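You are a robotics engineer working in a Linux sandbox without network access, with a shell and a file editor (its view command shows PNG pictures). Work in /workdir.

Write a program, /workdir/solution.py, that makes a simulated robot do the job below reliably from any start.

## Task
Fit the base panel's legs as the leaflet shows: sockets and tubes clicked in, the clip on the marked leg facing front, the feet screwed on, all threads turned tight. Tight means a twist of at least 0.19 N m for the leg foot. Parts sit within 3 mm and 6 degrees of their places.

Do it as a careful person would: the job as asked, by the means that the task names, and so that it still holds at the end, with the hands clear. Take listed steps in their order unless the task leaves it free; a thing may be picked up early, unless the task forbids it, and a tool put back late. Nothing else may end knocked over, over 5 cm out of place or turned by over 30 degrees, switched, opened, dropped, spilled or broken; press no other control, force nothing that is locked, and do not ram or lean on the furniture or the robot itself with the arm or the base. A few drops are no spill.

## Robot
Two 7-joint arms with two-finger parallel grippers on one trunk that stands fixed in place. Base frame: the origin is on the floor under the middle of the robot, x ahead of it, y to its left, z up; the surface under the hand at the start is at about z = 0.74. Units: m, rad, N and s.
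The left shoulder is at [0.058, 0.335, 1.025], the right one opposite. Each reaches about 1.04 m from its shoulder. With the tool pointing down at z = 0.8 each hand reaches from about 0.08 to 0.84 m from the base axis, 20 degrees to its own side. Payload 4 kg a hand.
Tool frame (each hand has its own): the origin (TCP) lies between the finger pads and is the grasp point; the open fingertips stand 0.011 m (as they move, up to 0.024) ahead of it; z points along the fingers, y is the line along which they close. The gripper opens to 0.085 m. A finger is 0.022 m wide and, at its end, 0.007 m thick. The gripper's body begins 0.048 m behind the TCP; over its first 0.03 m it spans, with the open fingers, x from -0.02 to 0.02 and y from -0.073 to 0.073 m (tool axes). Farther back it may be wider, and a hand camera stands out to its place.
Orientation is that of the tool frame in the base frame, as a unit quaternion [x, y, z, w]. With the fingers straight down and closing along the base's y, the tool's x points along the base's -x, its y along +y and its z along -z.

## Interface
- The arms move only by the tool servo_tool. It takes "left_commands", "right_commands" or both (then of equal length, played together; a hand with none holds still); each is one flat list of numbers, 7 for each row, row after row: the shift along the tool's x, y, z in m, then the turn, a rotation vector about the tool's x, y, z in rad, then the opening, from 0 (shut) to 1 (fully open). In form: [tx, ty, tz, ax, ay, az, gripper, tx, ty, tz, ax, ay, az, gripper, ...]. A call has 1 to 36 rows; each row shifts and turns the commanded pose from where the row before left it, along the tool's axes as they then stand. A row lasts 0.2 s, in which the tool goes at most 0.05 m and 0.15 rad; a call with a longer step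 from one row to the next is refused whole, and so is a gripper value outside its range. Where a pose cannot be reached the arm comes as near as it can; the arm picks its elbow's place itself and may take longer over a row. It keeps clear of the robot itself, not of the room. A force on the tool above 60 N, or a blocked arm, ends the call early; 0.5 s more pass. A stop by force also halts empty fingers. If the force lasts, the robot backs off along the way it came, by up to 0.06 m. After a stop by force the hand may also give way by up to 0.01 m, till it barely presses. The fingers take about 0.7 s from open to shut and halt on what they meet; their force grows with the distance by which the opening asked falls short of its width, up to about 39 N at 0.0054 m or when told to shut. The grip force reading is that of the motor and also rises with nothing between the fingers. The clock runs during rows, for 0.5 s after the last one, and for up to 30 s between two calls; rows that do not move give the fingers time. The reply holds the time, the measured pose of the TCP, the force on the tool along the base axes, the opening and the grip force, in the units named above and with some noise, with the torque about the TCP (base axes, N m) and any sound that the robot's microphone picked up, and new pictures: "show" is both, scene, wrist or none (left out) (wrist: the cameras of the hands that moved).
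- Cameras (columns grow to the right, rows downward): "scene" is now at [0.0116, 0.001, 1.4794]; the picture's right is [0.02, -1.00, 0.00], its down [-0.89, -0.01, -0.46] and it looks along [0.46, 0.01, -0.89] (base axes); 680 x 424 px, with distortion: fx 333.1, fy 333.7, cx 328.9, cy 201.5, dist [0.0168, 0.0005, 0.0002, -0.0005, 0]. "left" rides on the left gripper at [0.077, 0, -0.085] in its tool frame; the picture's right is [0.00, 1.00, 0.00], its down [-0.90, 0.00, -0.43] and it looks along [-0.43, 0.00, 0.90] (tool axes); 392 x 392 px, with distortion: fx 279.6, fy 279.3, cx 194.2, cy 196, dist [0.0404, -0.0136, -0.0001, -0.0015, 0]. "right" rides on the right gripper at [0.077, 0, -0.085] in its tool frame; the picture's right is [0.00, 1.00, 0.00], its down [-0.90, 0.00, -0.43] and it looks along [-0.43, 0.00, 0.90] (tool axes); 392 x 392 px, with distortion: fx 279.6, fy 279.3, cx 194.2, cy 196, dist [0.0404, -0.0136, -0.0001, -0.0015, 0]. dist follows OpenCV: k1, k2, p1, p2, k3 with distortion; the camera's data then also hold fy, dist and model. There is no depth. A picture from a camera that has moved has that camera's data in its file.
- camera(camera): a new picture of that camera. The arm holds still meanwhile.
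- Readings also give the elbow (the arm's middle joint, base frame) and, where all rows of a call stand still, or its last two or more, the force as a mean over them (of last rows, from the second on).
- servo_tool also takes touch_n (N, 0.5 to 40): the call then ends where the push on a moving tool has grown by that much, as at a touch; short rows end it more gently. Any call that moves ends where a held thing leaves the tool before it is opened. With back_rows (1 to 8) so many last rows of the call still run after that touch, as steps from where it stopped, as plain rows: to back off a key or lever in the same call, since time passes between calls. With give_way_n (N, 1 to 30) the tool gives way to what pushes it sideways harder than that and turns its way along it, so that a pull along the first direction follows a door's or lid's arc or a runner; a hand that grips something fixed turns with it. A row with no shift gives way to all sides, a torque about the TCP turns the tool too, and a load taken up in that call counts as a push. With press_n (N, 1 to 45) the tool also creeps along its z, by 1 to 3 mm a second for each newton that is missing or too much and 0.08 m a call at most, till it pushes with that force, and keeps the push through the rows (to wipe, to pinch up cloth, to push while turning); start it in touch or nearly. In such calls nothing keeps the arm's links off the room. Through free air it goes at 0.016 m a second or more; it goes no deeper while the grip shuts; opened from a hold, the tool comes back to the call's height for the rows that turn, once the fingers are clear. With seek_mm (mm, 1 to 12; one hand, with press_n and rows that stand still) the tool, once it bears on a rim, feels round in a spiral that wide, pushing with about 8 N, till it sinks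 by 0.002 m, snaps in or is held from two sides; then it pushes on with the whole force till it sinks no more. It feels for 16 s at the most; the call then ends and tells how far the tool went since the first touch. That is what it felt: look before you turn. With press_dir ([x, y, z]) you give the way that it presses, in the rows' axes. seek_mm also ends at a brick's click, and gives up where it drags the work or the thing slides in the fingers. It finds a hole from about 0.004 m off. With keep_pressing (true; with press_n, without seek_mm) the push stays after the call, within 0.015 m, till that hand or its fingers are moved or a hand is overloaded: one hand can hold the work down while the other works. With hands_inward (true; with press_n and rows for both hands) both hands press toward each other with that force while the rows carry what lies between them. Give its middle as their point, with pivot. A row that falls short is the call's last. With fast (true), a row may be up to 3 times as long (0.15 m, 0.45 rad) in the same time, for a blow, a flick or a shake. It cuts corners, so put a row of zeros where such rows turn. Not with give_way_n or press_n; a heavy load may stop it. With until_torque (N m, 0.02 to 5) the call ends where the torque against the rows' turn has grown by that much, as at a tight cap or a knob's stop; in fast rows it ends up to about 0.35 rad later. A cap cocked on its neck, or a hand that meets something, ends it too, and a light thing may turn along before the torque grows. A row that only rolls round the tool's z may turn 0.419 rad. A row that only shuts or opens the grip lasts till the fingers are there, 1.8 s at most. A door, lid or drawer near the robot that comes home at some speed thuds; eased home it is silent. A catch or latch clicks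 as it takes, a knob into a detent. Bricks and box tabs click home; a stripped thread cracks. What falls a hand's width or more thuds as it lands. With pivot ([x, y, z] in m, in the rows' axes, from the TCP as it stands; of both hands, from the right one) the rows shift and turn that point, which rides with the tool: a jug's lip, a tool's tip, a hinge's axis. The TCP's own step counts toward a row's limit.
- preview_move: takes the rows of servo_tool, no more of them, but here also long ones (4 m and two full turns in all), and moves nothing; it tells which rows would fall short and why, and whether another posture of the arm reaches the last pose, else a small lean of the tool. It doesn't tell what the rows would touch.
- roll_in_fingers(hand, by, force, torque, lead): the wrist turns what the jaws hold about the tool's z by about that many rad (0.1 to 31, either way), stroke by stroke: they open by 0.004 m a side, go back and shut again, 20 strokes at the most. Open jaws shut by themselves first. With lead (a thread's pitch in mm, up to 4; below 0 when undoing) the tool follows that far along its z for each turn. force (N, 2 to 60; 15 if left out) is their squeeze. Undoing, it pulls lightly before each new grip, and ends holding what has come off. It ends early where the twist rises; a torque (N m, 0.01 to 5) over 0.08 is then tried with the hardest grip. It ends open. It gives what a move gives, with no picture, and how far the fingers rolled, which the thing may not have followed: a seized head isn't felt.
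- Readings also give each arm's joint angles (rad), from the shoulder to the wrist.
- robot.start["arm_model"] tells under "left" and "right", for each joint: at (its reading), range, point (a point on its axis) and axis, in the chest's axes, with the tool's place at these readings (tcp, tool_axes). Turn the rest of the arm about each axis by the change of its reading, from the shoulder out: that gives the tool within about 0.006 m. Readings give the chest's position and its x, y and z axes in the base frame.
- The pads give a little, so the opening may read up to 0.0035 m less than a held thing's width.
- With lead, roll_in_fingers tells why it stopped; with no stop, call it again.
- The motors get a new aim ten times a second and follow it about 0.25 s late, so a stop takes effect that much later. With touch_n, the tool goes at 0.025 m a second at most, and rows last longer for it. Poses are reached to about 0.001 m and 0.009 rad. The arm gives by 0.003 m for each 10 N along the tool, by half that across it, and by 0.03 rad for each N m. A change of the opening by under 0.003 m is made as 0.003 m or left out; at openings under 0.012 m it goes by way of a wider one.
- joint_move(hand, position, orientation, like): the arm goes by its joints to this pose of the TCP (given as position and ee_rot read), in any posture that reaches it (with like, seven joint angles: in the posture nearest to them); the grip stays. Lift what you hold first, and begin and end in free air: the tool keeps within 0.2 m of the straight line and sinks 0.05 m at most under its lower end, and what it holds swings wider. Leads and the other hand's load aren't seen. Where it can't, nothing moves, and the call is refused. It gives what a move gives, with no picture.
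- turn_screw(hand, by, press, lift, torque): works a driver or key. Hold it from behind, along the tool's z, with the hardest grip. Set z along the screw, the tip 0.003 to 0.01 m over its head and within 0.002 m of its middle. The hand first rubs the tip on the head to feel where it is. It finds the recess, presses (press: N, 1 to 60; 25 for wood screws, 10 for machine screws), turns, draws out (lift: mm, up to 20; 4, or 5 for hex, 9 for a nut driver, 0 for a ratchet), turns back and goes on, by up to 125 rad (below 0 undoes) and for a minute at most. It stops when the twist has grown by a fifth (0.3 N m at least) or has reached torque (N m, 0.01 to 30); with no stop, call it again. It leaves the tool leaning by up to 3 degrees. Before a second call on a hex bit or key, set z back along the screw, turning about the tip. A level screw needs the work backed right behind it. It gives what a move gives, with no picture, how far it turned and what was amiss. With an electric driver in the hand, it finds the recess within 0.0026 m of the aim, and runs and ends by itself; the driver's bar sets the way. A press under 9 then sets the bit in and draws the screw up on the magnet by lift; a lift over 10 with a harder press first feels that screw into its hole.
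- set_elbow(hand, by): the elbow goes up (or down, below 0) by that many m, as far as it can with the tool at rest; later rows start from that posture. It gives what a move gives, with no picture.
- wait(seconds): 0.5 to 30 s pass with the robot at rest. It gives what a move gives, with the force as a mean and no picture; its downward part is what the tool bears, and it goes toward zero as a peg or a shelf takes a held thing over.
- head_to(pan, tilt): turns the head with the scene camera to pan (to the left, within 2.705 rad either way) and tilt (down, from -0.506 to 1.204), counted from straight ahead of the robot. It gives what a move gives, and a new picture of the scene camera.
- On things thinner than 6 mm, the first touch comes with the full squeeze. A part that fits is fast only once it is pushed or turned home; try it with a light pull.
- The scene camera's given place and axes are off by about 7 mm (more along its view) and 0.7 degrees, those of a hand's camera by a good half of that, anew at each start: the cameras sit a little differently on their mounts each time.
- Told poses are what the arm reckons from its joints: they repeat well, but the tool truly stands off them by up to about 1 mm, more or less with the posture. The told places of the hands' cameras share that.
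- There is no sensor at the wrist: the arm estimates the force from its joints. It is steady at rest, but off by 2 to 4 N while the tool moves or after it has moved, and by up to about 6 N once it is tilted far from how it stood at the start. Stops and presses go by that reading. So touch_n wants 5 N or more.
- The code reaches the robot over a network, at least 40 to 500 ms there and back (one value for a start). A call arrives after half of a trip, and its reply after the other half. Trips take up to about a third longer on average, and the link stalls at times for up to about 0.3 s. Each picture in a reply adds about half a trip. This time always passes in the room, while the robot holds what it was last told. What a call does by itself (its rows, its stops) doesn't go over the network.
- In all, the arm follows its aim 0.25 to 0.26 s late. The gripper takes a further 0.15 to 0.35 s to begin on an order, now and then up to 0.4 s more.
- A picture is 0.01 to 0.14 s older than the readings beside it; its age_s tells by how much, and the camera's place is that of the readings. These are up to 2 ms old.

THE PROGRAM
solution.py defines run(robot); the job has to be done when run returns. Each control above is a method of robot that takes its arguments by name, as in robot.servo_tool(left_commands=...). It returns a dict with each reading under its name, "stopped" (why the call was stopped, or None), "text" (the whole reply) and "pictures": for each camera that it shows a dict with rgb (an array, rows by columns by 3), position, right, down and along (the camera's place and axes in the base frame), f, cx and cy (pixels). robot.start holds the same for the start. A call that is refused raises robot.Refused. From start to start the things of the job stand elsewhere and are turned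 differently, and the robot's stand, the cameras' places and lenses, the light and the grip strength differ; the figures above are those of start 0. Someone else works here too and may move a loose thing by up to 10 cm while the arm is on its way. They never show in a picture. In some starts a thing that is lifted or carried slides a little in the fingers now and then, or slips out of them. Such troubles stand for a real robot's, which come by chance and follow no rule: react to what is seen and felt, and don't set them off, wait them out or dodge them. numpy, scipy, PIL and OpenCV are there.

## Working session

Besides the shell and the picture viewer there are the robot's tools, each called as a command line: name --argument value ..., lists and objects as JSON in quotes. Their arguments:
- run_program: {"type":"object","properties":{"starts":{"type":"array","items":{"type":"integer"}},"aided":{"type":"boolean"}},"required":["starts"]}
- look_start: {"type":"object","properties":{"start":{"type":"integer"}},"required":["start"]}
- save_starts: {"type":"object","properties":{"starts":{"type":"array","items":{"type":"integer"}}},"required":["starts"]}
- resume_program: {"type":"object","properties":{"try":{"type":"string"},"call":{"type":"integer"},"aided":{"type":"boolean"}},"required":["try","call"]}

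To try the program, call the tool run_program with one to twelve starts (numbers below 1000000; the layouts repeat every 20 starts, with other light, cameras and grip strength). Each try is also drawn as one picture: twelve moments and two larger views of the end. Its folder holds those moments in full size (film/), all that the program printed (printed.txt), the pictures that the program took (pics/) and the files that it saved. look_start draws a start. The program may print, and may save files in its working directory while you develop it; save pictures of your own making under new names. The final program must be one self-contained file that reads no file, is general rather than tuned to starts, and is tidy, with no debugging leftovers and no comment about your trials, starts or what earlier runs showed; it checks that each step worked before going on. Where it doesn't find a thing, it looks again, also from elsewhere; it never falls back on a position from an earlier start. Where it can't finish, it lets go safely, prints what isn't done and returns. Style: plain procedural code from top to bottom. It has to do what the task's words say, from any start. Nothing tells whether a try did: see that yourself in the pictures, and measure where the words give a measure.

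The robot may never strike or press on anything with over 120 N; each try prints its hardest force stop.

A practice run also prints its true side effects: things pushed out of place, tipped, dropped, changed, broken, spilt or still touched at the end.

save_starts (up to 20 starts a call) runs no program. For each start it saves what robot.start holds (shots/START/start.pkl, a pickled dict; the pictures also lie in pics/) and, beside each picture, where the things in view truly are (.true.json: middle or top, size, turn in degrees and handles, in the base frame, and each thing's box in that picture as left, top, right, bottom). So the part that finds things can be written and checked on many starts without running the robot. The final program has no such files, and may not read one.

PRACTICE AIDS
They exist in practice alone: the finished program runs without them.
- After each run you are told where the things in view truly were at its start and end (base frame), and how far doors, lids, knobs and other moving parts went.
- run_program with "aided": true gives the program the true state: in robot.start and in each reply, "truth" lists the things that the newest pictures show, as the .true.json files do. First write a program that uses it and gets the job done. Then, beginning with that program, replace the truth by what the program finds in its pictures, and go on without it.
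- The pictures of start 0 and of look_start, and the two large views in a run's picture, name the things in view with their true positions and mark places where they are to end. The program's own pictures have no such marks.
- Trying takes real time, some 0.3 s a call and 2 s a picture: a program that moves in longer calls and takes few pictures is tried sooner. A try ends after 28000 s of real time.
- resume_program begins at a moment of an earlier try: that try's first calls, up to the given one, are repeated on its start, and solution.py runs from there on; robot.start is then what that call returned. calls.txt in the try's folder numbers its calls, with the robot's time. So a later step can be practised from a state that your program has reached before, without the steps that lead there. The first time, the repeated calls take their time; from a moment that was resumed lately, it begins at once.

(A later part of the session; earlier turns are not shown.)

```bash
cd /workdir; cat src/e_find.py src/d_panel.py
```

```text
# ---------------------------------------------------------------- boards, leaflet and carton

def box_solid(box):
    return block(*np.outer(box["half"], (-1, 1)))


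def panel_box():
    return dict(pose=state["panel"] @ shift(z=-PANEL_THICKNESS / 2), half=np.r_[PANEL_HALF, PANEL_THICKNESS / 2])


def find_leaflet(view):
    """The leaflet's front face as a thick slab, or None."""
    def rim(margin):
        side = [[0, y * (0.21 + margin), z] for y in (-1, 1) for z in np.linspace(0.02, 0.2, 7)]
        return np.array(side + [[0, y, -margin] for y in np.linspace(-0.19, 0.19, 13)])

    lean = shift(x=LEAFLET_FACE[0, 0]) @ pitch(np.arctan2(-LEAFLET_FACE[0, 0], LEAFLET_FACE[2, 2]))
    pale = view["pale"] * ~silhouette(view, [box_solid(panel_box())], panel_box()["pose"], 2)
    places = block(np.arange(0.5, 1.0, 0.012), np.arange(-0.45, 0.45, 0.012), (state["table"],))
    best = (0.35, None)
    for angle in np.radians(np.arange(-40, 41, 4)):
        inner, outer = (sample(pale, project(view, places[:, None] + apply(spin(angle) @ lean, rim(margin))))
                        for margin in (-0.01, 0.015))
        score = (inner - outer).mean(axis=1)
        if score.max() > best[0]:
            best = (score.max(), shift(*places[score.argmax()]) @ spin(angle))
    if best[1] is None:
        return None
    pose = fit_pose([view], [("white", [LEAFLET_FACE])], best[1], [0.01, 0.01, 0, 0, 0, 0.05], (6, 4, 2))[0]
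    return dict(pose=pose @ lean @ shift(0.06, 0, 0.141), half=np.array([0.06, 0.21, 0.141]))


def find_table(view):
    """The wooden top that the panel lies on, as a box, and the cartons that stand on it."""
    cell = 0.005
    top = top_view(clear_of_furniture(view), state["table"], cell, ("red", "green", "blue"))
    places = unproject(top, np.dstack(np.indices(top["size"])[::-1]), state["table"])
    warm = (top["blue"] < 0.78 * top["red"]) & (top["red"] > 0.35) & ~top["hidden"]

    def patches(mask, size):
        count, labels = cv2.connectedComponents(cv2.morphologyEx(mask.astype(np.uint8), cv2.MORPH_OPEN, np.ones((size, size))))
        return [places[labels == label] for label in range(1, count)]

    def bounds(low, high):
        return dict(pose=shift(*(low + high) / 2), half=(high - low) / 2)

    wood = np.vstack([patch for patch in patches(warm & (top["green"] > 0.81 * top["red"]) & (top["red"] > 0.6), 4)
                      if norm(patch - state["panel"][:3, 3], axis=1).min() < 0.25])
    table = bounds(wood.min(axis=0) - 0.1 * UP, wood.max(axis=0))
    behind = (np.abs(places - table["pose"][:3, 3]) < table["half"] - 0.02)[..., :2].all(axis=-1) & (places[..., 0] > 0.65)
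    cartons = [bounds(patch.min(axis=0) - (0.005, 0.03, 0), patch.max(axis=0) + (0.1, 0.03, 0.2))
               for patch in patches(warm & (top["green"] < 0.79 * top["red"]) & behind, 6) if len(patch) * cell ** 2 > 0.003]
    return table, cartons


def find_boards(view):
    """The square boards that the sockets and feet come on, each known by its four holes or the parts in them."""
    cell, height = 0.002, state["table"] + 0.025
    top = top_view(masked(clear_of_furniture(view), parts_mask(view, known_parts(), 2)), height, cell, ("red",))
    hollow = (top["red"] < 0.68 * cv2.medianBlur(np.uint8(np.clip(top["red"], 0, 2) * 100), 25) / 100) & ~top["hidden"]
    holes = [unproject(top, middle, height) for middle, area in blobs(hollow) if 1.2e-4 < area * cell ** 2 < 7e-4]
    small = [unproject(top, middle, height - 0.013) for middle, area in blobs(hollow) if 2e-5 < area * cell ** 2 <= 1.2e-4]
    upright = {kind: [middle_of(part) for part in state["loose"] if part["kind"] == kind and tilt(part["pose"]) < 0.1]
               for kind in ("socket", "foot")}
    sockets = upright["socket"] + [(a + b) / 2 for a, b in itertools.combinations(small, 2) if abs(norm(b - a) - 2 * PEG_X) < 0.005]
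    spots = np.array(sockets + upright["foot"] + holes).reshape(-1, 3) * (1, 1, 0)
    options, boards = [], []
    for a, b in itertools.permutations(spots, 2):
        if abs(norm(b - a) - BOARD_PITCH) < 0.007 and covers(state["top"], a) and not covers(panel_box(), a):
            pose = shift(*(a + b) / 2) @ spin(np.arctan2(b[1] - a[1], b[0] - a[0])) @ shift(y=BOARD_PITCH / 2)
            gaps = norm(apply(pose, BOARD_HOLES)[:, None] - spots, axis=-1).min(axis=1)
            options.append((ramp(gaps, 0.015, 0).sum(), pose))
    for score, pose in sorted(options, key=lambda option: -option[0]):
        if score > 2.2 and all(norm((pose - board["pose"])[:2, 3]) > 2 * BOARD_HALF - 0.01 for board in boards):
            board = dict(pose=pose, half=np.array([BOARD_HALF, BOARD_HALF, 0.0125]))
            if sum(covers(board, spot) for spot in sockets) > 1:
                board["half"][2] = 0.006
            boards.append(dict(board, pose=shift(z=state["table"] + board["half"][2]) @ pose))
    return boards


def covers(box, point):
    return (np.abs(apply(inv(box["pose"]), [point])[0, :2]) < box["half"][:2]).all()


# ---------------------------------------------------------------- loose parts

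CELL = 0.003
RESTING = (0.005, 0.005, 0.001, 0.005, 0.005, 0.15)  # how far a resting part may shift and turn in a fit


def middle_of(part):
    return apply(part["pose"], [MIDDLE[part["kind"]]])[0]


def seat(kind, leg):
    """Where this kind of part sits on this leg when it is home."""
    return state["panel"] @ shift(*LEGS[leg] + SEAT_HEIGHT[kind] * UP)


def fitted_parts():
    return [dict(kind=kind, leg=leg, pose=seat(kind, leg) @ offset) for (kind, leg), offset in state["fitted"].items()]


def known_parts():
    return state["loose"] + fitted_parts()


def parts_mask(view, parts, margin):
    mask = np.zeros(view["size"], bool)
    for part in parts:
        mask |= silhouette(view, SOLIDS[part["kind"]], part["pose"])
    return widen(mask, margin)


def supports(point):
    """The heights on which a part at this place may rest; a board's holes go nearly down to the table."""
    if covers(panel_box(), point):
        return [state["panel"][2, 3]]
    tops = [state["table"] + 2 * board["half"][2] for board in state["boards"] if covers(board, point)]
    return [state["table"] + 0.0025 * bool(tops)] + tops


def settle(kind, rot, point, support):
    """A part turned like this, with its middle over the point and its lowest corner on the support."""
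    pose = frame(rot, point - rot @ MIDDLE[kind])
    return shift(z=support - apply(pose, np.vstack(SOLIDS[kind]))[:, 2].min()) @ pose


def clear_of_furniture(view):
    for box in state["furniture"]:
        view = masked(view, silhouette(view, [box_solid(box)], box["pose"]))
    return view


def dark_patches(top):
    """The pixels in the middles of the dark patches of a top view that are thick enough to be a part."""
    depth = cv2.distanceTransform(((top["dark"] > 0.5) & ~top["hidden"]).astype(np.uint8), cv2.DIST_L2, 5) * CELL
    depth[widen(depth > 0.045, round(0.045 / CELL))] = 0
    patches = []
    while depth.max() > 0.011:
        patches.append(cv2.minMaxLoc(depth)[3])
        cv2.circle(depth, patches[-1], round(0.03 / CELL), 0, -1)
    return patches


def black_guesses(top, pixel, kinds):
    """The resting parts whose silhouettes best match the dark patch at this pixel of a top view."""
    half, slack = 28, 12
    patch = dict(top, size=(2 * half + 1,) * 2, lens=top["lens"].copy())
    patch["lens"][:2, 2] -= np.array(pixel) - half
    seed = unproject(top, pixel, state["table"] + 0.025)
    rests, masks = [], []
    for kind, (level, support) in itertools.product(kinds, enumerate(supports(seed))):
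        for roll, lean, headings, odds in RESTS[kind]:
            for rot in Rotation.from_euler("xyz", [(roll, lean, h) for h in headings], degrees=True).as_matrix():
                height = middle_of(dict(kind=kind, pose=settle(kind, rot, seed, support)))[2]
                pose = settle(kind, rot, unproject(top, pixel, height), support)
                inside = silhouette(patch, SOLIDS[kind], pose)
                rests.append((kind, (roll, lean, level), pose, height, odds - 0.1 * level))
                masks.append([inside / inside.sum(), (widen(inside, 2) & ~inside) / (widen(inside, 2) & ~inside).sum()])
    masks = np.array(masks, np.float32).reshape(2 * len(rests), -1)
    total, seen = (sliding_window_view(np.pad(image, half + slack)[pixel[1]:, pixel[0]:], patch["size"])
                   [:2 * slack + 1, :2 * slack + 1].reshape(-1, masks.shape[1]).astype(np.float32) @ masks.T
                   for image in (top["dark"] * ~top["hidden"], ~top["hidden"]))
    means = (total + 0.4 * (1 - seen) ** 2) / (seen + (1 - seen) ** 2)
    scores = (means[:, 0::2] - means[:, 1::2]) * [rest[-1] for rest in rests]
    guesses = {}
    for number in np.argsort(-scores.max(axis=0)):
        kind, rest, pose, height, odds = rests[number]
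        if scores[:, number].max() > max(0.4, scores.max() - 0.25) and len(guesses) < 5:
            offset = np.array(np.unravel_index(scores[:, number].argmax(), (2 * slack + 1,) * 2))[::-1] - slack
            moved = shift(*unproject(top, pixel + offset, height) - unproject(top, pixel, height)) @ pose
            guesses.setdefault((kind, rest), dict(kind=kind, pose=moved, odds=odds))
    return list(guesses.values())


def clip_guesses(view):
    """Places where a bright ring with a neck and a plate shows."""
    cell, guesses = 0.0015, []
    for support in (state["table"], state["panel"][2, 3]):
        top = top_view(masked(view, parts_mask(view, known_parts(), 0)), support + 0.019, cell, ("white",))
        image = np.where(top["hidden"], 0.6, np.maximum(top["white"], 0.5)).astype(np.float32)
        on_panel = silhouette(top, [box_solid(panel_box())], panel_box()["pose"])
        where = (~top["hidden"] & (on_panel == (support > state["table"]))).astype(np.uint8)
        patch = dict(name=None, size=(65, 65), told=frame(np.diag([1.0, -1.0, -1.0]), (0, 0, 10)),
                     lens=np.array([[10 / cell, 0, 32], [0, 10 / cell, 32], [0, 0, 1]]))
        options = []
        for turned in spin(np.radians(np.arange(0, 360, 15))):
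            whole, bore = (silhouette(patch, solids, turned) for _, solids in faces_of("clip"))
            bright, near = whole & ~bore, widen(whole, 4)
            kernel = bright / bright.sum() - (near & ~bright) / (near & ~bright).sum()
            _, score, _, best = cv2.minMaxLoc(cv2.filter2D(image, -1, kernel.astype(np.float32)), where)
            options.append((score, shift(*unproject(top, np.array(best), support + 0.019) - 0.019 * UP) @ turned))
        options.sort(key=lambda option: -option[0])
        guesses += [dict(kind="clip", pose=pose, odds=1) for score, pose in options[:3] if score > 0.06]
    return guesses


def sees(view, part):
    points = apply(part["pose"], np.vstack(SOLIDS[part["kind"]]))
    return is_hidden(view, project(view, points)).mean() < 0.4 and apply(inv(camera_pose(view)), points)[:, 2].min() > 0.05


def refit(part, views, others, spread=RESTING):
    """The part with its pose fitted to those views that see it, and how well it fits there; None if none does."""
    kind = part["kind"]
    views = [masked(view, parts_mask(view, others, 1)) for view in views if sees(view, part)]
    views = [view for view in views if sees(view, part)] or views
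    if not views:
        return None
    pose, share, count = fit_pose(views, faces_of(kind, part["pose"]), part["pose"], spread, (8, 5, 3, 2, 1.5),
                                  centre=MIDDLE[kind])
    if kind != "clip":
        glare = 0.8 if kind == "foot" else 0.5  # flat black faces shine grey against the light
        inside = np.concatenate([(view["dark"] + glare * view["pale"])[~widen(~silhouette(view, SOLIDS[kind], pose), 2)
                                                                        & ~view["hidden"]] for view in views])
        share *= ramp(inside.sum() / max(len(inside), 1), 0.45, 0.85)
    return dict(part, pose=pose, merit=share * ramp(count, 5, 25), views=len(views), known=part.get("views", 0) > 1 or part.get("known", False))


def open_legs(kind):
    legs = [state["marked"]] if kind == "clip" else range(len(LEGS))
    return [leg for leg in legs if (kind, leg) not in state["fitted"]]


def unfitted(kind):
    return len(open_legs(kind))


def adopt(guesses, views):
    """Adds the guess that fits the views best to the loose parts, if it fits well and its place is free."""
    guesses = [guess for guess in (refit(guess, views, known_parts()) for guess in guesses)
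               if guess is not None and guess["merit"] > 0.5
               and covers(state["top"], middle_of(guess)) and all(norm((middle_of(guess) - middle_of(part))[:2]) > 0.028 for part in known_parts())]
    if guesses:
        state["loose"].append(max(guesses, key=lambda guess: guess["merit"] * guess["odds"] + 0.15 * guess["known"]))


def update_parts(views):
    """Brings the list of loose parts up to date: parts that these views contradict leave it, new ones join it."""
    views = [clear_of_furniture(view) for view in views]
    for part in state["loose"]:
        part.update(refit(part, views, [other for other in known_parts() if other is not part]) or {"views": 0})
    doubtful = [part for part in state["loose"] if part["views"] and part["merit"] < 0.8]
    state["loose"] = [part for part in state["loose"] if not (part["views"] and part["merit"] < 0.8)]
    kinds = [kind for kind in COUNT if kind != "clip" and unfitted(kind)]
    for view in views:
        top = top_view(view, state["table"] + 0.025, CELL, ("dark",))
        for pixel in dark_patches(masked(top, parts_mask(top, known_parts(), 1))):
            taken = parts_mask(top, known_parts(), 1)
            if kinds and not taken[pixel[::-1]] and covers(state["top"], unproject(top, pixel, state["table"] + 0.025)):
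                near = [part for part in doubtful if parts_mask(top, [part], 0)[pixel[::-1]]]
                adopt(near + black_guesses(masked(top, taken), pixel, kinds), views)
        if unfitted("clip") and not any(part["kind"] == "clip" and part["merit"] > 0.7 for part in state["loose"]):
            adopt([part for part in doubtful if part["kind"] == "clip"] + clip_guesses(view), views)
    for part in doubtful:
        adopt([part], views)
    ranked = sorted(state["loose"], key=lambda part: -part["merit"] * part["odds"] - 0.1 * min(part["views"], 2))
    state["loose"] = [part for kind in COUNT for part in [p for p in ranked if p["kind"] == kind][:unfitted(kind)]]


# ---------------------------------------------------------------- the panel

def guess_panel(view):
    """A rough pose of the panel's top: the orange arrow with grey board behind it and wood round that."""
    height = state["table"] + PANEL_THICKNESS
    orange = (view["red"] > 1.55 * view["green"]) & (view["red"] > 2.2 * view["blue"]) & (view["red"] > 0.7)
    inner, outer = (PANEL_RIM * np.r_[PANEL_HALF + margin, 0] for margin in (-0.012, 0.02))
    best = (0.5, None)
    for middle, area in blobs(orange & ~view["hidden"]):
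        if area > 10:
            poses = shift(*unproject(view, middle, height)) @ spin(np.radians(np.arange(360))) @ shift(*-ARROW.mean(0))
            score = (sample(view["pale"], project(view, apply(poses, inner))).mean(axis=1)
                     - 0.5 * sample(view["pale"], project(view, apply(poses, outer))).mean(axis=1))
            if score.max() > best[0]:
                best = (score.max(), poses[score.argmax()])
    return best[1]


def calibrate(views):
    """Fits the cameras' mounts and the panel together, to the panel's marks and the open finger pads.

    Each view may also stand off its told place a little. Returns the share of the outlines that fit.
    """
    names = sorted({view["name"] for view in views})
    panel, mounts = state["panel"], {name: state["mounts"].get(name, np.eye(4)) for name in names}

    def mount(steps, name):
        return mounts[name] @ nudge(np.eye(4), steps[6 + 6 * names.index(name):][:6], np.zeros(3))

    def panel_seen(steps, view, number):
        slack = shift(*steps[6 + 6 * len(names) + 3 * number:][:3])
        return inv(slack @ view["told"] @ mount(steps, view["name"])) @ nudge(panel, steps[:6], panel[:3, 3])

    def tool_seen(steps, view):
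        return inv(view["told"] @ mount(steps, view["name"])) @ view["tool"]

    sightings = [(view, panel_faces(), partial(panel_seen, view=view, number=n)) for n, view in enumerate(views)]
    for view in views:
        if view["tool"] is not None:
            pad = block((-0.0095, 0.0095), view["width"] / 2 + np.array([-0.0005, 0.0077]), (-0.028, 0.0092))
            bare = dict(view, hidden=np.zeros(view["size"], bool))
            sightings.append((bare, [("black", [pad, pad * (1, -1, 1)])], partial(tool_seen, view=view)))
    spread = [0.02, 0.02, 0.01, 0, 0, 0.05] + ([0.005] * 3 + [0.008] * 3) * len(names) + [0.0004] * 3 * len(views)
    steps, _, _ = fit_outlines(sightings[:len(views)], spread, (24, 16, 10, 6, 3))
    panel, mounts = nudge(panel, steps[:6], panel[:3, 3]), {name: mount(steps, name) for name in names}
    steps, share, _ = fit_outlines(sightings, spread, (6, 4, 3, 2, 1.5))
    state["mounts"].update({name: mount(steps, name) for name in names})
    state["panel"] = nudge(panel, steps[:6], panel[:3, 3])
    state["table"] = state["panel"][2, 3] - PANEL_THICKNESS
    return share


def marked_leg(views):
    """The leg beside the green dot, or None."""
    for view in views:
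        green = (view["green"] > 1.3 * view["red"]) & (view["green"] > 1.2 * view["blue"]) & (view["green"] > 0.4)
        for middle, area in sorted(blobs(green & ~view["hidden"]), key=lambda blob: -blob[1]):
            dot = apply(inv(state["panel"]), [unproject(view, middle, state["panel"][2, 3])])[0]
            if area > 8 and (np.abs(dot[:2]) < PANEL_HALF).all():
                return int(np.argmin(norm(np.array(LEGS) - dot, axis=1)))
    return None
```

```bash
cd /workdir; cat src/c_vision.py; cat dev/debug.py; cat dev/env.py; cat build.py; cat dev/tv.sh
```

```text
# ---------------------------------------------------------------- pictures

WOOD = np.array([1.0, 0.862, 0.658], np.float32)
WORK_AREA = np.array([[0.08, -0.76], [1.0, 0.76]])


def ramp(value, zero, one):
    return np.clip((value - zero) / (one - zero), 0, 1)


def make_view(name, picture, tool=None, width=None):
    """A picture made ready for measuring: undistorted, balanced in colour and with the fingers masked."""
    lens = np.array([[picture["f"], 0, picture["cx"]], [0, picture.get("fy", picture["f"]), picture["cy"]], [0, 0, 1]])
    height, columns = picture["rgb"].shape[:2]
    maps = cv2.initUndistortRectifyMap(lens, np.array(picture.get("dist", [0.0] * 5), float), None, lens,
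                                       (columns, height), cv2.CV_32FC1)
    rgb = cv2.remap(picture["rgb"].astype(np.float32), *maps, cv2.INTER_CUBIC, borderMode=cv2.BORDER_REPLICATE)
    rgb = cv2.GaussianBlur(rgb, (0, 0), 0.6)
    axes = Rotation.from_matrix(np.transpose([picture["right"], picture["down"], picture["along"]])).as_matrix()
    view = dict(name=name, lens=lens, told=frame(axes, picture["position"]), size=(height, columns),
                tool=tool, width=width)
    view["hidden"] = (maps[0] < 2) | (maps[0] > columns - 3) | (maps[1] < 2) | (maps[1] > height - 3)
    if tool is not None:
        view["hidden"] |= silhouette(view, finger_solids(width), tool, 3 if name in state["mounts"] else 12)

    pixels = rgb[~view["hidden"]][::7]
    if name not in state["casts"]:
        warmth = pixels @ (1, 1, -2)
        wood = np.median(pixels[warmth > 0.6 * np.percentile(warmth, 95)], axis=0)
        state["casts"][name] = wood / wood[0] / WOOD
    pixels = pixels / state["casts"][name]
    lit = pixels[pixels[:, 0] > 0.55 * np.percentile(pixels[:, 0], 90)]
    gain = np.median(np.where(lit[:, 2] > 0.85 * lit[:, 0], lit[:, 0] / 0.85, lit[:, 0]))
    red, green, blue = cv2.split(rgb / (state["casts"][name] * gain).astype(np.float32))
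    dark = ramp(red + 1.5 * np.maximum(red - blue, 0), 0.72, 0.52)
    view.update({"red": red, "green": green, "blue": blue, "dark": dark,
                 "pale": ramp((blue + 0.03) / (red + 0.03), 0.74, 0.9) * (1 - dark),
                 "black": -(red + green) / 2, "white": blue, "not white": -blue})
    return view


def camera_pose(view):
    return view["told"] @ state["mounts"].get(view["name"], np.eye(4))


def pinhole(view, points):
    return points[..., :2] / np.maximum(points[..., 2:], 0.01) * view["lens"].diagonal()[:2] + view["lens"][:2, 2]


def project(view, points):
    return pinhole(view, apply(inv(camera_pose(view)), points))


def unproject(view, pixels, height):
    """Where the rays through these pixels meet a level plane."""
    flat = (np.asarray(pixels, float) - view["lens"][:2, 2]) / view["lens"].diagonal()[:2]
    pose = camera_pose(view)
    rays = np.concatenate([flat, np.ones_like(flat[..., :1])], axis=-1) @ pose[:3, :3].T
    return pose[:3, 3] + rays * (height - pose[2, 3]) / np.minimum(rays[..., 2:], -1e-3)


def sample(layer, pixels, outside=0.0, order=1):
    layer = layer.view(np.uint8) if layer.dtype == bool else layer
    return map_coordinates(layer, [pixels[..., 1], pixels[..., 0]], order=order, cval=outside)


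def is_hidden(view, pixels):
    return sample(view["hidden"], pixels, outside=1, order=0) > 0


def fill_hulls(size, clouds):
    mask = np.zeros(size, np.uint8)
    for cloud in clouds:
        cv2.fillConvexPoly(mask, cv2.convexHull(np.round(np.clip(cloud, -5000, 5000) * 8).astype(np.int32)), 1, shift=3)
    return mask


def widen(mask, margin):
    kernel = cv2.getStructuringElement(cv2.MORPH_ELLIPSE, (2 * margin + 1, 2 * margin + 1))
    return cv2.dilate(mask.astype(np.uint8), kernel) > 0


def silhouette(view, solids, pose, margin=0):
    relative = inv(camera_pose(view)) @ pose
    clouds = [apply(relative, solid) for solid in solids]
    return widen(fill_hulls(view["size"], [pinhole(view, c) for c in clouds if c[:, 2].max() > 0.03]), margin)


def masked(view, mask):
    return dict(view, hidden=view["hidden"] | mask)


def top_view(view, height, cell, layers):
    """The view as its camera would see it if it looked straight down, with cells of this size at that height."""
    eye = camera_pose(view)[:3, 3]
    focal = (eye[2] - height) / cell
    lens = np.array([[focal, 0, (eye[0] - WORK_AREA[0, 0]) / cell], [0, focal, (WORK_AREA[1, 1] - eye[1]) / cell], [0, 0, 1]])
    size = tuple(((WORK_AREA[1] - WORK_AREA[0]) / cell).astype(int)[::-1])
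    top = dict(name=None, lens=lens, told=frame(np.diag([1.0, -1.0, -1.0]), eye), size=size)
    pixels = project(view, unproject(top, np.dstack(np.indices(size)[::-1]), height))
    top.update({layer: sample(view[layer], pixels) for layer in layers}, hidden=is_hidden(view, pixels))
    return top


def blobs(mask):
    """Middle and pixel count of each patch of a mask."""
    _, _, stats, middles = cv2.connectedComponentsWithStats(mask.astype(np.uint8))
    return list(zip(middles[1:], stats[1:, cv2.CC_STAT_AREA]))


# ---------------------------------------------------------------- fitting outlines to edges

def outline(view, solids, relative):
    """Points on the visible outline of the solids (their own frame), with outward normals in the picture."""
    points, normals, clouds = [], [], []
    for solid in solids:
        solid = solid[apply(relative, solid)[:, 2] > 0.03]
        if len(solid) < 3:
            continue
        cloud = pinhole(view, apply(relative, solid))
        clouds.append(cloud)
        hull = cv2.convexHull(cloud.astype(np.float32), returnPoints=False).ravel()
        after = np.roll(hull, -1)
        sides = cloud[after] - cloud[hull]
        lengths = norm(sides, axis=1)
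        ends = np.cumsum(lengths)
        spacing = min(max(2.5, ends[-1] / 250), ends[-1] / 12)
        marks = np.arange(spacing / 2, ends[-1], spacing)
        side = np.searchsorted(ends, marks)
        share = 1 - (ends[side] - marks) / lengths[side]
        points.append(solid[hull[side]] + share[:, None] * (solid[after[side]] - solid[hull[side]]))
        normals.append(unit(sides[side]) @ ((0, -1), (1, 0)))
    if not points:
        return np.zeros((0, 3)), np.zeros((0, 2))
    points, normals = np.vstack(points), np.vstack(normals)
    pixels = pinhole(view, apply(relative, points))
    keep = ~(is_hidden(view, pixels + 2 * normals) | is_hidden(view, pixels - normals))
    if len(solids) > 1:
        keep &= sample(fill_hulls(view["size"], clouds), pixels + 2 * normals, order=0) == 0
    return points[keep], normals[keep]


def find_edges(view, layer, pixels, normals, reach):
    """For each outline point, how far along its normal the layer falls off, and how clear that edge is."""
    offsets = np.arange(-reach - 2, reach + 2.01, 0.5)
    probes = pixels[:, None] + offsets[:, None] * normals[:, None]
    image = view["dark"] * 0.5 + view["black"] * 0.3 if layer == "black" and reach > 3 else view[layer]
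    slope = -2 * gaussian_filter1d(sample(image, probes), 1.2, axis=1, order=1, mode="nearest")
    peaks = (slope[:, 1:-1] >= slope[:, :-2]) & (slope[:, 1:-1] >= slope[:, 2:]) & ~is_hidden(view, probes[:, 1:-1])
    merit = peaks * np.minimum(slope[:, 1:-1], 0.2) * np.exp(-(offsets[1:-1] / (reach + 0.5)) ** 2)
    best, rows = merit.argmax(axis=1) + 1, np.arange(len(pixels))
    before, at, after = slope[rows, best - 1], slope[rows, best], slope[rows, best + 1]
    fine = np.clip(0.5 * (after - before) / np.maximum(2 * at - before - after, 1e-6), -1, 1)
    return offsets[best] + 0.5 * fine, ramp(at, 0.015, 0.06) * (np.abs(offsets[best]) <= reach)


def fit_outlines(sightings, spread, reaches):
    """Finds the steps that lay outlines on the edges in pictures.

    A sighting is a view, faces and a function that gives their pose in that camera from the steps. spread
    tells how far each step is expected to go, reaches how many pixels from the outline edges are sought
    in each round. Returns the steps, the share of the visible outline that lies on edges, and how many
    of its points do.
    """
    spread = np.asarray(spread, float)
    steps, share, count = np.zeros(len(spread)), 0.0, 0
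    for reach in reaches:
        slopes, gaps, weights = [], [], []
        for view, faces, place in sightings:
            relative = place(steps)
            varied = np.array([place(steps + 1e-3 * spread * axis) for axis in np.eye(len(spread))])
            for layer, solids in faces:
                points, normals = outline(view, solids, relative)
                if len(points):
                    pixels = pinhole(view, apply(relative, points))
                    gap, clear = find_edges(view, layer, pixels, normals, reach)
                    slopes.append(((pinhole(view, apply(varied, points)) - pixels) * normals).sum(axis=-1).T * 1e3)
                    gaps.append(gap)
                    weights.append(clear)
        if not gaps:
            return steps, 0.0, 0
        slope, gap, clear = np.vstack(slopes), np.concatenate(gaps), np.concatenate(weights)
        change = np.zeros(len(spread))
        for tolerance in np.array([1.0, 0.5, 0.35, 0.35]) * reach:
            weight = clear / (1 + ((gap - slope @ change) / tolerance) ** 2) ** 2 / (0.4 * reach) ** 2
            change = np.linalg.solve((slope.T * weight) @ slope + np.eye(len(spread)),
                                     (slope.T * weight) @ gap - steps / np.maximum(spread, 1e-12))
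        steps = steps + change * spread
        close = (clear > 0.3) * np.exp(-((gap - slope @ change) / 1.3) ** 2)
        share, count = close.mean(), close.sum()
    return steps, share, count


def fit_pose(views, faces, pose, spread, reaches=(10, 6, 3, 2, 1.5), axes=np.eye(3), centre=(0, 0, 0)):
    """Fits a pose by shifts along and turns about the given axes, which pass through a point of the thing.

    Where there are several views, each may stand off its told place a little.
    """
    pivot = apply(pose, [centre])[0]
    slack = [0.003 if view["tool"] is None else 0.0004 for view in views for _ in range(3)] if len(views) > 1 else []

    def moved(steps):
        return nudge(pose, np.r_[axes @ steps[:3], axes @ steps[3:6]], pivot)

    def seen(steps, camera, number):
        return shift(*steps[6 + 3 * number:][:3]) @ camera @ moved(steps)

    sightings = [(view, faces, partial(seen, camera=inv(camera_pose(view)), number=n)) for n, view in enumerate(views)]
    steps, share, count = fit_outlines(sightings, list(spread) + slack, reaches)
    return moved(steps), share, count




# ================================================================ development logging (not part of the final program)
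import pickle as _pk, copy as _cp, time as _tm, base64 as _b64, zlib as _zl, traceback as _tb, sys as _sys
np.set_printoptions(precision=4, suppress=True, linewidth=170)
_D = dict(n=0, log=[], snaps={}, truth=None, out=[])
def _p(*a):
    _D['out'].append(f"{_D['n']:4d} {state['reading'].get('time',0):6.1f} " + ' '.join(str(x) for x in a))
def _snap(): return _cp.deepcopy({k: v for k, v in state.items() if k not in ('robot', 'reading')})
def _stack():
    return [f.name for f in _tb.extract_stack() if not f.name.startswith(('_', '<')) and f.name in globals() and f.name not in ('call', 'run')]
_call = call
def call(control, **a):
    _D['n'] += 1
    r = _call(control, **a)
    st = _stack()
    if r.get('truth') is not None and control == 'camera': _D['truth'] = r['truth']
    if control == 'camera':
        c = a['camera']
        _D['log'].append(dict(n=_D['n'], stack=st, cam=c, pic={k: v for k, v in r['pictures'][c].items() if k != 'rgb'}, truth=r.get('truth'), state=_snap(),
                              reading={k: v for k, v in state['reading'].items() if k.startswith(('left_', 'right_', 'time'))}))
    elif state['hand']:
        extra = [l for l in r['text'].split('\n') if not l.startswith(('left_', 'right_', 'chest', 'head', 'time', 'left joints', 'right joints'))]
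        opt = {k: v for k, v in a.items() if k in ('touch_n', 'press_n', 'seek_mm', 'until_torque')}
        if extra or opt or 'screw_home' in st or 'press' in st:
            _p('  ', '/'.join(st[-3:-1]), opt, 'p', reading('position'), 'F', reading('ft_force'), 'M', reading('moment'), 'w', reading('grip_width'), 'j7', reading('joint angles')[6], [e[:400] for e in extra])
    return r
def _near(kind, pos):
    c = [t for t in (_D['truth'] or []) if t['name'].endswith(kind)]
    return min(c, key=lambda t: norm(t['centre'] - pos)) if c else None
_REF = {'socket': (0, 0, 0.009), 'tube': (0, 0, 0.05), 'clip': (0, -0.0098, 0.011), 'foot': (0, 0, 0.024)}
def _err(kind, pose, axes=np.eye(3)):
    c = apply(pose, [_REF[kind]])[0]; t = _near(kind, c)
    if t is None: return ''
    return f"err {(axes.T @ (c - t['centre']) * 1e3).round(1)} tilt {np.degrees(tilt(pose)):.1f}/{t['tilt']}" + (f" yaw {np.degrees(wrap(heading(pose) - np.radians(t['yaw']), np.pi * (1 + (kind == 'clip')))):.1f}" if kind in ('socket', 'clip') else '')
def _wrap(name, before=None, after=None):
    f = globals()[name]
    def _w(*a, **k):
        x = before(*a, **k) if before else None
        try: r = f(*a, **k)
        except Setback as e:
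            _p('!!', name, e); raise
        if after: after(x, r, *a, **k)
        return r
    globals()[name] = _w
def _fn(kind):
    _D['snaps'][_D['n']] = _snap(); _p('=====', kind, 'loose', ''.join(p['kind'][0] for p in state['loose']), f'cpu {_tm.process_time():.0f}'); _save()
_wrap('fit_next', _fn)
_wrap('take', lambda part, legs, g: _p('take', g['hand'], middle_of(part), f"tilt {np.degrees(tilt(part['pose'])):.0f} leg {g['leg']} cost {g['total']:.1f}"))
_wrap('locate', None, lambda x, r, part, views: _p('locate', len(views), f"merit {r['merit']:.2f}", _err(r['kind'], r['pose']), 'n', len(state['loose'])))
_wrap('close_on', None, lambda x, r, kind, g: _p('grip', f"slant {np.degrees(slant(g['tool'])):.0f} lean {np.degrees(slant(g['grip'])):.0f} w {reading('grip_width')} f {reading('grip_force')}", (tool_pose() - g['tool'])[:3, 3] * 1e3))
def _sg(x, r, view):
    h = state['held']; d = (h['grip'] @ inv(x))
    _p('see_grip d', ((h['grip'] - x)[:3, 3] * 1e3).round(1), np.degrees(rotvec(d[:3, :3])).round(1), _err(h['kind'], view['tool'] @ h['grip'], view['tool'][:3, :3]))
_wrap('see_grip', lambda view: state['held']['grip'].copy(), _sg)
def _tp(x, r, view):
    t = _near('panel', x[:3, 3]); P = state['panel']
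    _p('panel d', ((P - x)[:2, 3] * 1e3).round(1), f'{np.degrees(wrap(heading(P) - heading(x))):.1f}', *(('err', ((P[:2, 3] - t['centre'][:2]) * 1e3).round(1), f"{np.degrees(wrap(heading(P) - np.radians(t['yaw']))):.1f}") if t else ()))
_wrap('track_panel', lambda view: state['panel'].copy(), _tp)
_wrap('see_seat', None, lambda x, r, view, kind, leg: _p('seat', leg, ((r - seat(kind, leg))[:2, 3] * 1e3).round(1), r[:3, 3]))
def _si(leg, twist, feel_round): _D['snaps'][_D['n']] = _snap(); _p('set_in', leg, f'{np.degrees(twist):.0f}')
_wrap('set_in', _si, lambda x, r, leg, twist, feel_round: _p('set_in ->', r, f"h {height_over(seat(state['held']['kind'], leg)) * 1e3:.1f}"))
def _go(x, r, goal):
    q = reading('joint angles'); m = posture(state['hand'], goal); s = SIDE[state['hand']]
    if _D['n'] - x > 2 or abs(wrap(q[6] - m[3])) > 0.5: _p('go calls', _D['n'] - x, 'q', q, 'model', np.round(m, 2))
def _pl(x, r, poses, **o):
    e = inv(poses[-1]) @ tool_pose(); st = _stack()
    if not o and (norm(e[:3, 3]) > 0.0025 or norm(rotvec(e[:3, :3])) > 0.02) and 'press' not in st:
        _p('  off', '/'.join(st[-2:]), len(poses), (e[:3, 3] * 1e3).round(1), rotvec(e[:3, :3]).round(3), 'q0', x, 'q', reading('joint angles'), 'model', np.round(posture(state['hand'], poses[-1]), 2), poses[-1][:3, 3].round(3), poses[-1][:3, 2].round(2))
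_wrap('play', lambda poses, **o: reading('joint angles'), _pl)
_wrap('go', lambda goal: _D['n'], _go)
def _st(x, r, view, kind, leg):
    t = _near(kind, apply(seat(kind, leg), [_REF[kind]])[0]); P = _near('panel', state['panel'][:3, 3])
    _p('standing', kind, leg, view['name'], None if r is None else f"z {r[2, 3] * 1e3:.1f} yaw {np.degrees(heading(r)):.1f}", *(('true z', round(t['centre'][2], 4), 'yaw', np.round(np.degrees(wrap(np.radians(t['yaw'] - P['yaw']))), 1)) if t and P else ()))
_wrap('standing', None, _st)
_wrap('feels_tight', None, lambda x, r, idle: _p('feels_tight', r, f"idle {idle:.2f} M {reading('moment')[2]:.2f}", {k: round(v[2, 3] / THREAD_LEAD, 1) for k, v in state['fitted'].items() if v[2, 3]}))
_wrap('hover', None, lambda x, r, leg, twist: _p('hover', f"slant {np.degrees(slant(state['aim'])):.0f}", ((tool_pose() @ state['held']['grip'])[:3, 3] - seat(state['held']['kind'], leg)[:3, 3]).round(3)))
_wrap('calibrate', None, lambda x, r, views: _p('calibrate', len(views), f'{r:.2f}', state['panel'][:3, 3]))
for _n in ('put_down', 'survey', 'grip_standing', 'make_fast', 'click_home', 'screw_home', 'look_at', 'back_off'):
    if _n in globals():
        _wrap(_n, None if _n == 'look_at' else (lambda *a, _n=_n, **k: (_D['snaps'].__setitem__(_D['n'], _snap()), _p(_n))))
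def _save():
    open('trace.txt', 'w').write('\n'.join(_D['out']) + '\n')
    _pk.dump(dict(log=_D['log'], snaps=_D['snaps']), open('log.pkl', 'wb'))
_run = run
def run(robot):
    try:
        if 'RESUME' in globals():
            state.update(_pk.loads(_zl.decompress(_b64.b64decode(RESUME))), robot=robot, reading=dict(robot.start)); _D['n'] = RESUME_N
            if 'left_position' not in robot.start: call('wait', seconds=0.5)
            resumed()
        else: _run(robot)
    except Exception:
        _p(_tb.format_exc()); print(_tb.format_exc()[-900:])
    finally:
        _p('end', sorted(state['fitted']), f'cpu {_tm.process_time():.0f}'); _save()
        print('fitted', len(state['fitted']), 't', state['reading']['time'], 'calls', _D['n'])
import sys,glob,pickle,time,os
sys.path.insert(0,'/workdir/dev')
from mont import mont
exec(''.join(open(f).read() for f in sorted(glob.glob('/workdir/src/[a-y]_*.py'))),globals())
np.set_printoptions(precision=4, suppress=True, linewidth=170)
def tool_of(r,h): return frame(Rotation.from_quat(r[h+'_ee_rot']).as_matrix(), r[h+'_position'])
def reset(): state.clear(); state.update(mounts={},casts={},table=0.74,fitted={},held=None,marked=None,failed=[],hand=None,pending=None)
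def load010(s):
    L=pickle.load(open(f'/workdir/runs/010_start{s}/log.pkl','rb')); reset(); V=[]
    for e in L:
        c=e['cam']; v=make_view(c,e['pic'],*(() if c=='scene' else (tool_of(e['reading'],c),e['reading'][c+'_grip_width'])))
        v['tag']=e['tag']; v['truth']=e['truth']; V.append(v)
    return V
def show(view,items=(),scale=2,crop=None,hidden=True):
    im=np.clip(np.dstack([view['blue'],view['green'],view['red']])*190,0,255).astype(np.uint8)
    if hidden: im[view['hidden']&~(cv2.erode(view['hidden'].astype(np.uint8),np.ones((3,3)))>0)]=(255,0,0)
    im=cv2.resize(im,None,fx=scale,fy=scale,interpolation=cv2.INTER_CUBIC)
    for faces,pose in items:
        rel=inv(camera_pose(view))@pose
        for layer,solids in faces:
            p,n=outline(view,solids,rel)
            if not len(p): continue
            uv=pinhole(view,apply(rel,p)); g,c=find_edges(view,layer,uv,n,2)
            for q,gg,cc in zip(uv,g,c): cv2.circle(im,tuple(int(k) for k in np.round(((q+.5)*scale-.5)*8)),6,(0,255,0) if cc>.3 and abs(gg)<0.6 else (0,0,255),-1,cv2.LINE_AA,3)
    if crop is not None:
        c,h=crop; im=cv2.getRectSubPix(im,(int(2*h*scale),)*2,tuple(float(k) for k in np.clip(c,0,np.array(view['size'][::-1])-1)*scale))
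    return im
def calib(V):
    g=guess_panel(V[0]); state['panel']=fit_pose(V[:1],panel_faces(),g,[.02,.02,0,0,0,.1])[0]
    return calibrate([v for v in V if v['tag'] in('scene','cal')])
def true_parts(T):
    out=[]
    for t in T:
        k=t['name'].split()[-1]; c=np.array(t['centre']); y=np.radians(t['yaw']); ti=np.radians(t['tilt'])
        if k not in SOLIDS: continue
        if k=='tube': p=shift(*c)@spin(y)@pitch(-ti)@shift(z=-0.05)
        elif k=='foot': p=shift(*c)@spin(y)@pitch(-ti)@shift(z=-0.024)
        elif k=='socket': p=shift(*c)@spin(y)@shift(z=-0.009)
        else: p=shift(*c)@spin(y)@shift(0,0.0102,-0.011)
        out.append(dict(kind=k,pose=p,tilt=t['tilt']))
    return out
def visible(v,pose,m=30):
    uv=project(v,pose[None,:3,3])[0]; return (uv>m).all() and (uv<np.array(v['size'][::-1])-m).all() and not is_hidden(v,uv[None])[0] and (inv(camera_pose(v))@pose)[2,3]>0.05
import json
def world_from_truth(s):
    th={}
    for c in ('scene','left','right'):
        for t in json.load(open(f'/workdir/shots/{s}/pics/000_{c}.true.json'))['things']: th[(t['name'],tuple(t['centre']))]=t
    T=list(th.values()); reset(); P=[t for t in T if 'panel' in t['name']][0]
    state.update(chest=np.array([0,0,1.025]),fitted={},panel=shift(*P['centre'])@shift(z=.009)@spin(np.radians(P['yaw'])),loose=true_parts(T),top=dict(pose=shift(.6,0,.7),half=np.array([.42,.62,.04])))
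    state['boards']=[dict(pose=shift(*t['centre'])@spin(np.radians(t['yaw'])),half=np.array(t['size'])/2) for t in T if 'board' in t['name']]
    lf=[t for t in T if t['name']=='leaflet']; c,y=(lf[0]['centre'],lf[0]['yaw']) if lf else ([P['centre'][0]+(0.33 if abs(abs(P['yaw'])-90)>30 else 0.29),P['centre'][1]],-90)
    lean = shift(x=LEAFLET_FACE[0, 0]) @ pitch(np.arctan2(-LEAFLET_FACE[0, 0], LEAFLET_FACE[2, 2]))
    state['furniture']=[dict(pose=shift(c[0],c[1],.74)@spin(np.radians(y+90))@lean@shift(0.06,0,0.141),half=np.array([0.06, 0.21, 0.141]))]
    for p in state['loose']: p.update(merit=1,odds=1,views=2)

def load(run):
    """log entries of a run, each with a function view() that rebuilds its view in the logged state"""
    D=pickle.load(open(f'/workdir/runs/{run}/log.pkl','rb'))
    fs=sorted(f for f in glob.glob(f'/workdir/runs/{run}/pics/*.png') if not os.path.basename(f).startswith('000'))
    J=[json.load(open(f[:-4]+'.json')) for f in fs]; k=0
    for e in D['log']:
        while not (fs[k].endswith(e['cam']+'.png') and norm(np.array(J[k]['position'])-e['pic']['position'])<2e-4): k+=1
        e['file']=fs[k]; k+=1
    return D['log']
import copy
def view_of(e,restore=True):
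    if restore: state.clear(); state.update(copy.deepcopy(e['state']))
    c=e['cam']; pic=dict(e['pic'],rgb=cv2.imread(e['file'])[...,::-1])
    return make_view(c,pic,*(() if c=='scene' else (tool_of(e['reading'],c),e['reading'][c+'_grip_width'])))
import sys,glob,pickle,zlib,base64
s=''.join(open(f).read().rstrip('\n')+'\n\n\n' for f in sorted(glob.glob('/workdir/src/*.py'))).rstrip('\n')+'\n'
if len(sys.argv)>1:
    s+=open('/workdir/dev/debug.py').read()
    if len(sys.argv)>2:
        n=int(sys.argv[3]); st=pickle.load(open(f'/workdir/runs/{sys.argv[2]}/log.pkl','rb'))['snaps'][n]
        s+=f"RESUME={base64.b64encode(zlib.compress(pickle.dumps(st)))!r}\nRESUME_N={n}\n"+open(sys.argv[4]).read()
compile(s,'solution.py','exec'); open('/workdir/solution.py','w').write(s); print(s.count('\n'),'lines')
#!/bin/bash
# tv.sh run from to : compact trace
awk -v a=$2 -v b=$3 '$1+0>=a && $1+0<=b && $2 ~ /^[0-9.]+$/' /workdir/runs/$1/trace.txt | sed -E "s/\[\"?'?stopped in row ([0-9]+) \((left|right) hand\): the force on the tool changed.*/TOUCH \1/; s/\[?'?stopped in row ([0-9]+) \((left|right) hand\): the torque grew.*/TORQUE \1/; s/ +/ /g; s/\[ /[/g; s/ \]/]/g; s/'//g; s/ \[\]$//; s/\{\} //" | sed -E "s#screw_home/##; s#until_torque#ut#" | cut -c1-${4:-230}
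```

```bash
cd /workdir; cat dev/t_torque.py dev/t_clip.py; for s in 9 10 4 5; do python dev/t_torque.py 016_start$s; done; python dev/t_clip.py '016_*'
```

```text
import sys,re,glob
for f in sorted(glob.glob(f'/workdir/runs/{sys.argv[1]}*/trace.txt')):
    cur=[]
    for l in open(f):
        m=re.search(r"screw_home/(\w+) (\{.*?\}).* M \[([^\]]*)\].*j7 (\S+)",l)
        if m:
            mz=float(m.group(3).split()[2]); t=m.group(1)
            if t=='roll' and '0.5' in m.group(2): cur.append(f"{mz:.2f}"+('S' if 'stopped' in l else ''))
            if t=='roll' and '0.9' in m.group(2) and 'stopped' in l: cur.append('FASTSTOP')
            if t=='feels_tight': cur.append(f"({mz:.2f})")
        if ' feels_tight ' in l and 'idle' in l:
            cur.append(' '.join(l.split()[3:6]))
            if 'True' in l: print(f.split('/')[-2][4:], ' '.join(cur).replace('0.','.')); cur=[]
import pickle,sys,glob,numpy as np
for f in sorted(glob.glob(f'/workdir/runs/{sys.argv[1]}/log.pkl')):
    out=[];last=None
    for e in pickle.load(open(f,'rb'))['log']:
        T={t['name']:t for t in e['truth'] or []}
        if 'leg clip' in T and 'unit base panel' in T and abs(T['leg clip']['centre'][2]-.797)<.002 and not (e['state']['held'] and e['state']['held']['kind']=='clip'):
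            k=(T['leg clip']['yaw'],T['unit base panel']['yaw'],''.join(str(l) for kk,l in e['state']['fitted'] if kk=='foot'))
            if k!=last: out.append(f"{e['n']}:c{k[0]:.0f} p{k[1]:.0f} [{k[2]}]"); last=k
    print(f.split('/')[-2],*out)
start9 .16 .19 .09 .15 .16 .18 .12 .48 .00S (.18) (.31) (.61) (.86) (1.12) True idle .16
start9 .10 .09 .08 .10 .10 .09 .20 .36 -.01S (.23) (.45) (.46) (.92) True idle .14
start9 .23 .21 .14 .29 .26 .25 .26 .27 .48 .09S (.30) (.50) (.72) (1.26) True idle .24
start9 .06 .11 .13 .12 .18 .24 .09 .37 .10S (.15) (.42) (.52) (.96) True idle .13
start10 .06 .20 .10 .18 .14 .10 .05 .28 .12S (.31) (.67) (.93) True idle .14
start10 -.01 .06 .12 .11 .21 .19 .00 .24 .07S (.30) (.56) (.82) (1.36) True idle .12
start10 .04 .02 .22 .18 .28 .01 .14 .23 .35 .00S (.22) (.41) (.79) (1.08) True idle .10
start10 .19 .17 .20 .20S (.61) (.94) True idle .17
start4 .00 -.01 .07 .00 -.04 -.06 -.08 .05 .04S (.19) (.85) True idle -.04
start4 .02 -.08 -.08 -.09 -.03 .01 -.06 .29 -.24S (.03) (.34) (.55) (1.07) True idle -.06
start4 .04 -.02 -.05 -.11 .01 -.15 .04 .21 .00S (.15) (.77) True idle -.02
start4 .09 .07 .17 .09 .12 .03 .27 .35 .00S (.17) (.44) (.79) (1.10) True idle .15
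start5 .03 .07 -.08 -.11 -.06 -.16 -.19 .04 -.03S (.16) (.50) (.77) True idle -.06
start5 -.05 -.04 -.10 -.12 -.08 -.14 -.06 .22 -.20S (-.05) (.24) (.57) (1.16) True idle -.07
start5 .04 -.04 -.04 .05 .06 .16 .10 .32 .01S (.11) (.33) (.68) (.98) True idle .04
start5 .01 -.11 -.04 .02 .02 .00 -.06 .13 -.12S (.07) (.29) (.48) (.75) True idle -.01
016_start10 330:c-96 p-91 [] 346:c-92 p-91 [] 369:c-92 p-91 [0] 410:c-93 p-92 [0] 491:c-93 p-92 [01] 533:c-93 p-93 [01] 553:c-93 p-93 [012] 596:c-90 p-100 [012] 616:c-90 p-100 [0123] 622:c-90 p-100 [012] 625:c-90 p-100 [0123]
016_start11
016_start4 267:c-90 p-89 [] 290:c-90 p-89 [0] 330:c-91 p-89 [0] 386:c-86 p-90 [01] 440:c-86 p-90 [012] 468:c-86 p-90 [0123] 512:c-87 p-91 [0123]
016_start5 255:c-84 p-87 [] 271:c-87 p-87 [] 323:c-87 p-87 [0] 343:c-87 p-87 [01] 442:c-88 p-88 [012] 497:c-89 p-89 [0123]
016_start6
016_start7 271:c-87 p-88 [] 313:c-87 p-88 [1] 356:c-88 p-89 [1] 376:c-88 p-89 [12] 417:c-89 p-91 [12] 474:c-91 p-92 [123] 497:c-91 p-92 [1230] 539:c-92 p-93 [1230]
016_start8 376:c175 p177 [] 432:c174 p176 [1] 470:c174 p176 [10] 568:c173 p174 [103] 591:c173 p174 [1032] 631:c172 p174 [1032]
016_start9 368:c-96 p-95 [] 429:c-96 p-95 [0] 484:c-96 p-95 [01] 541:c-92 p-102 [012] 597:c-92 p-102 [0123]
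```

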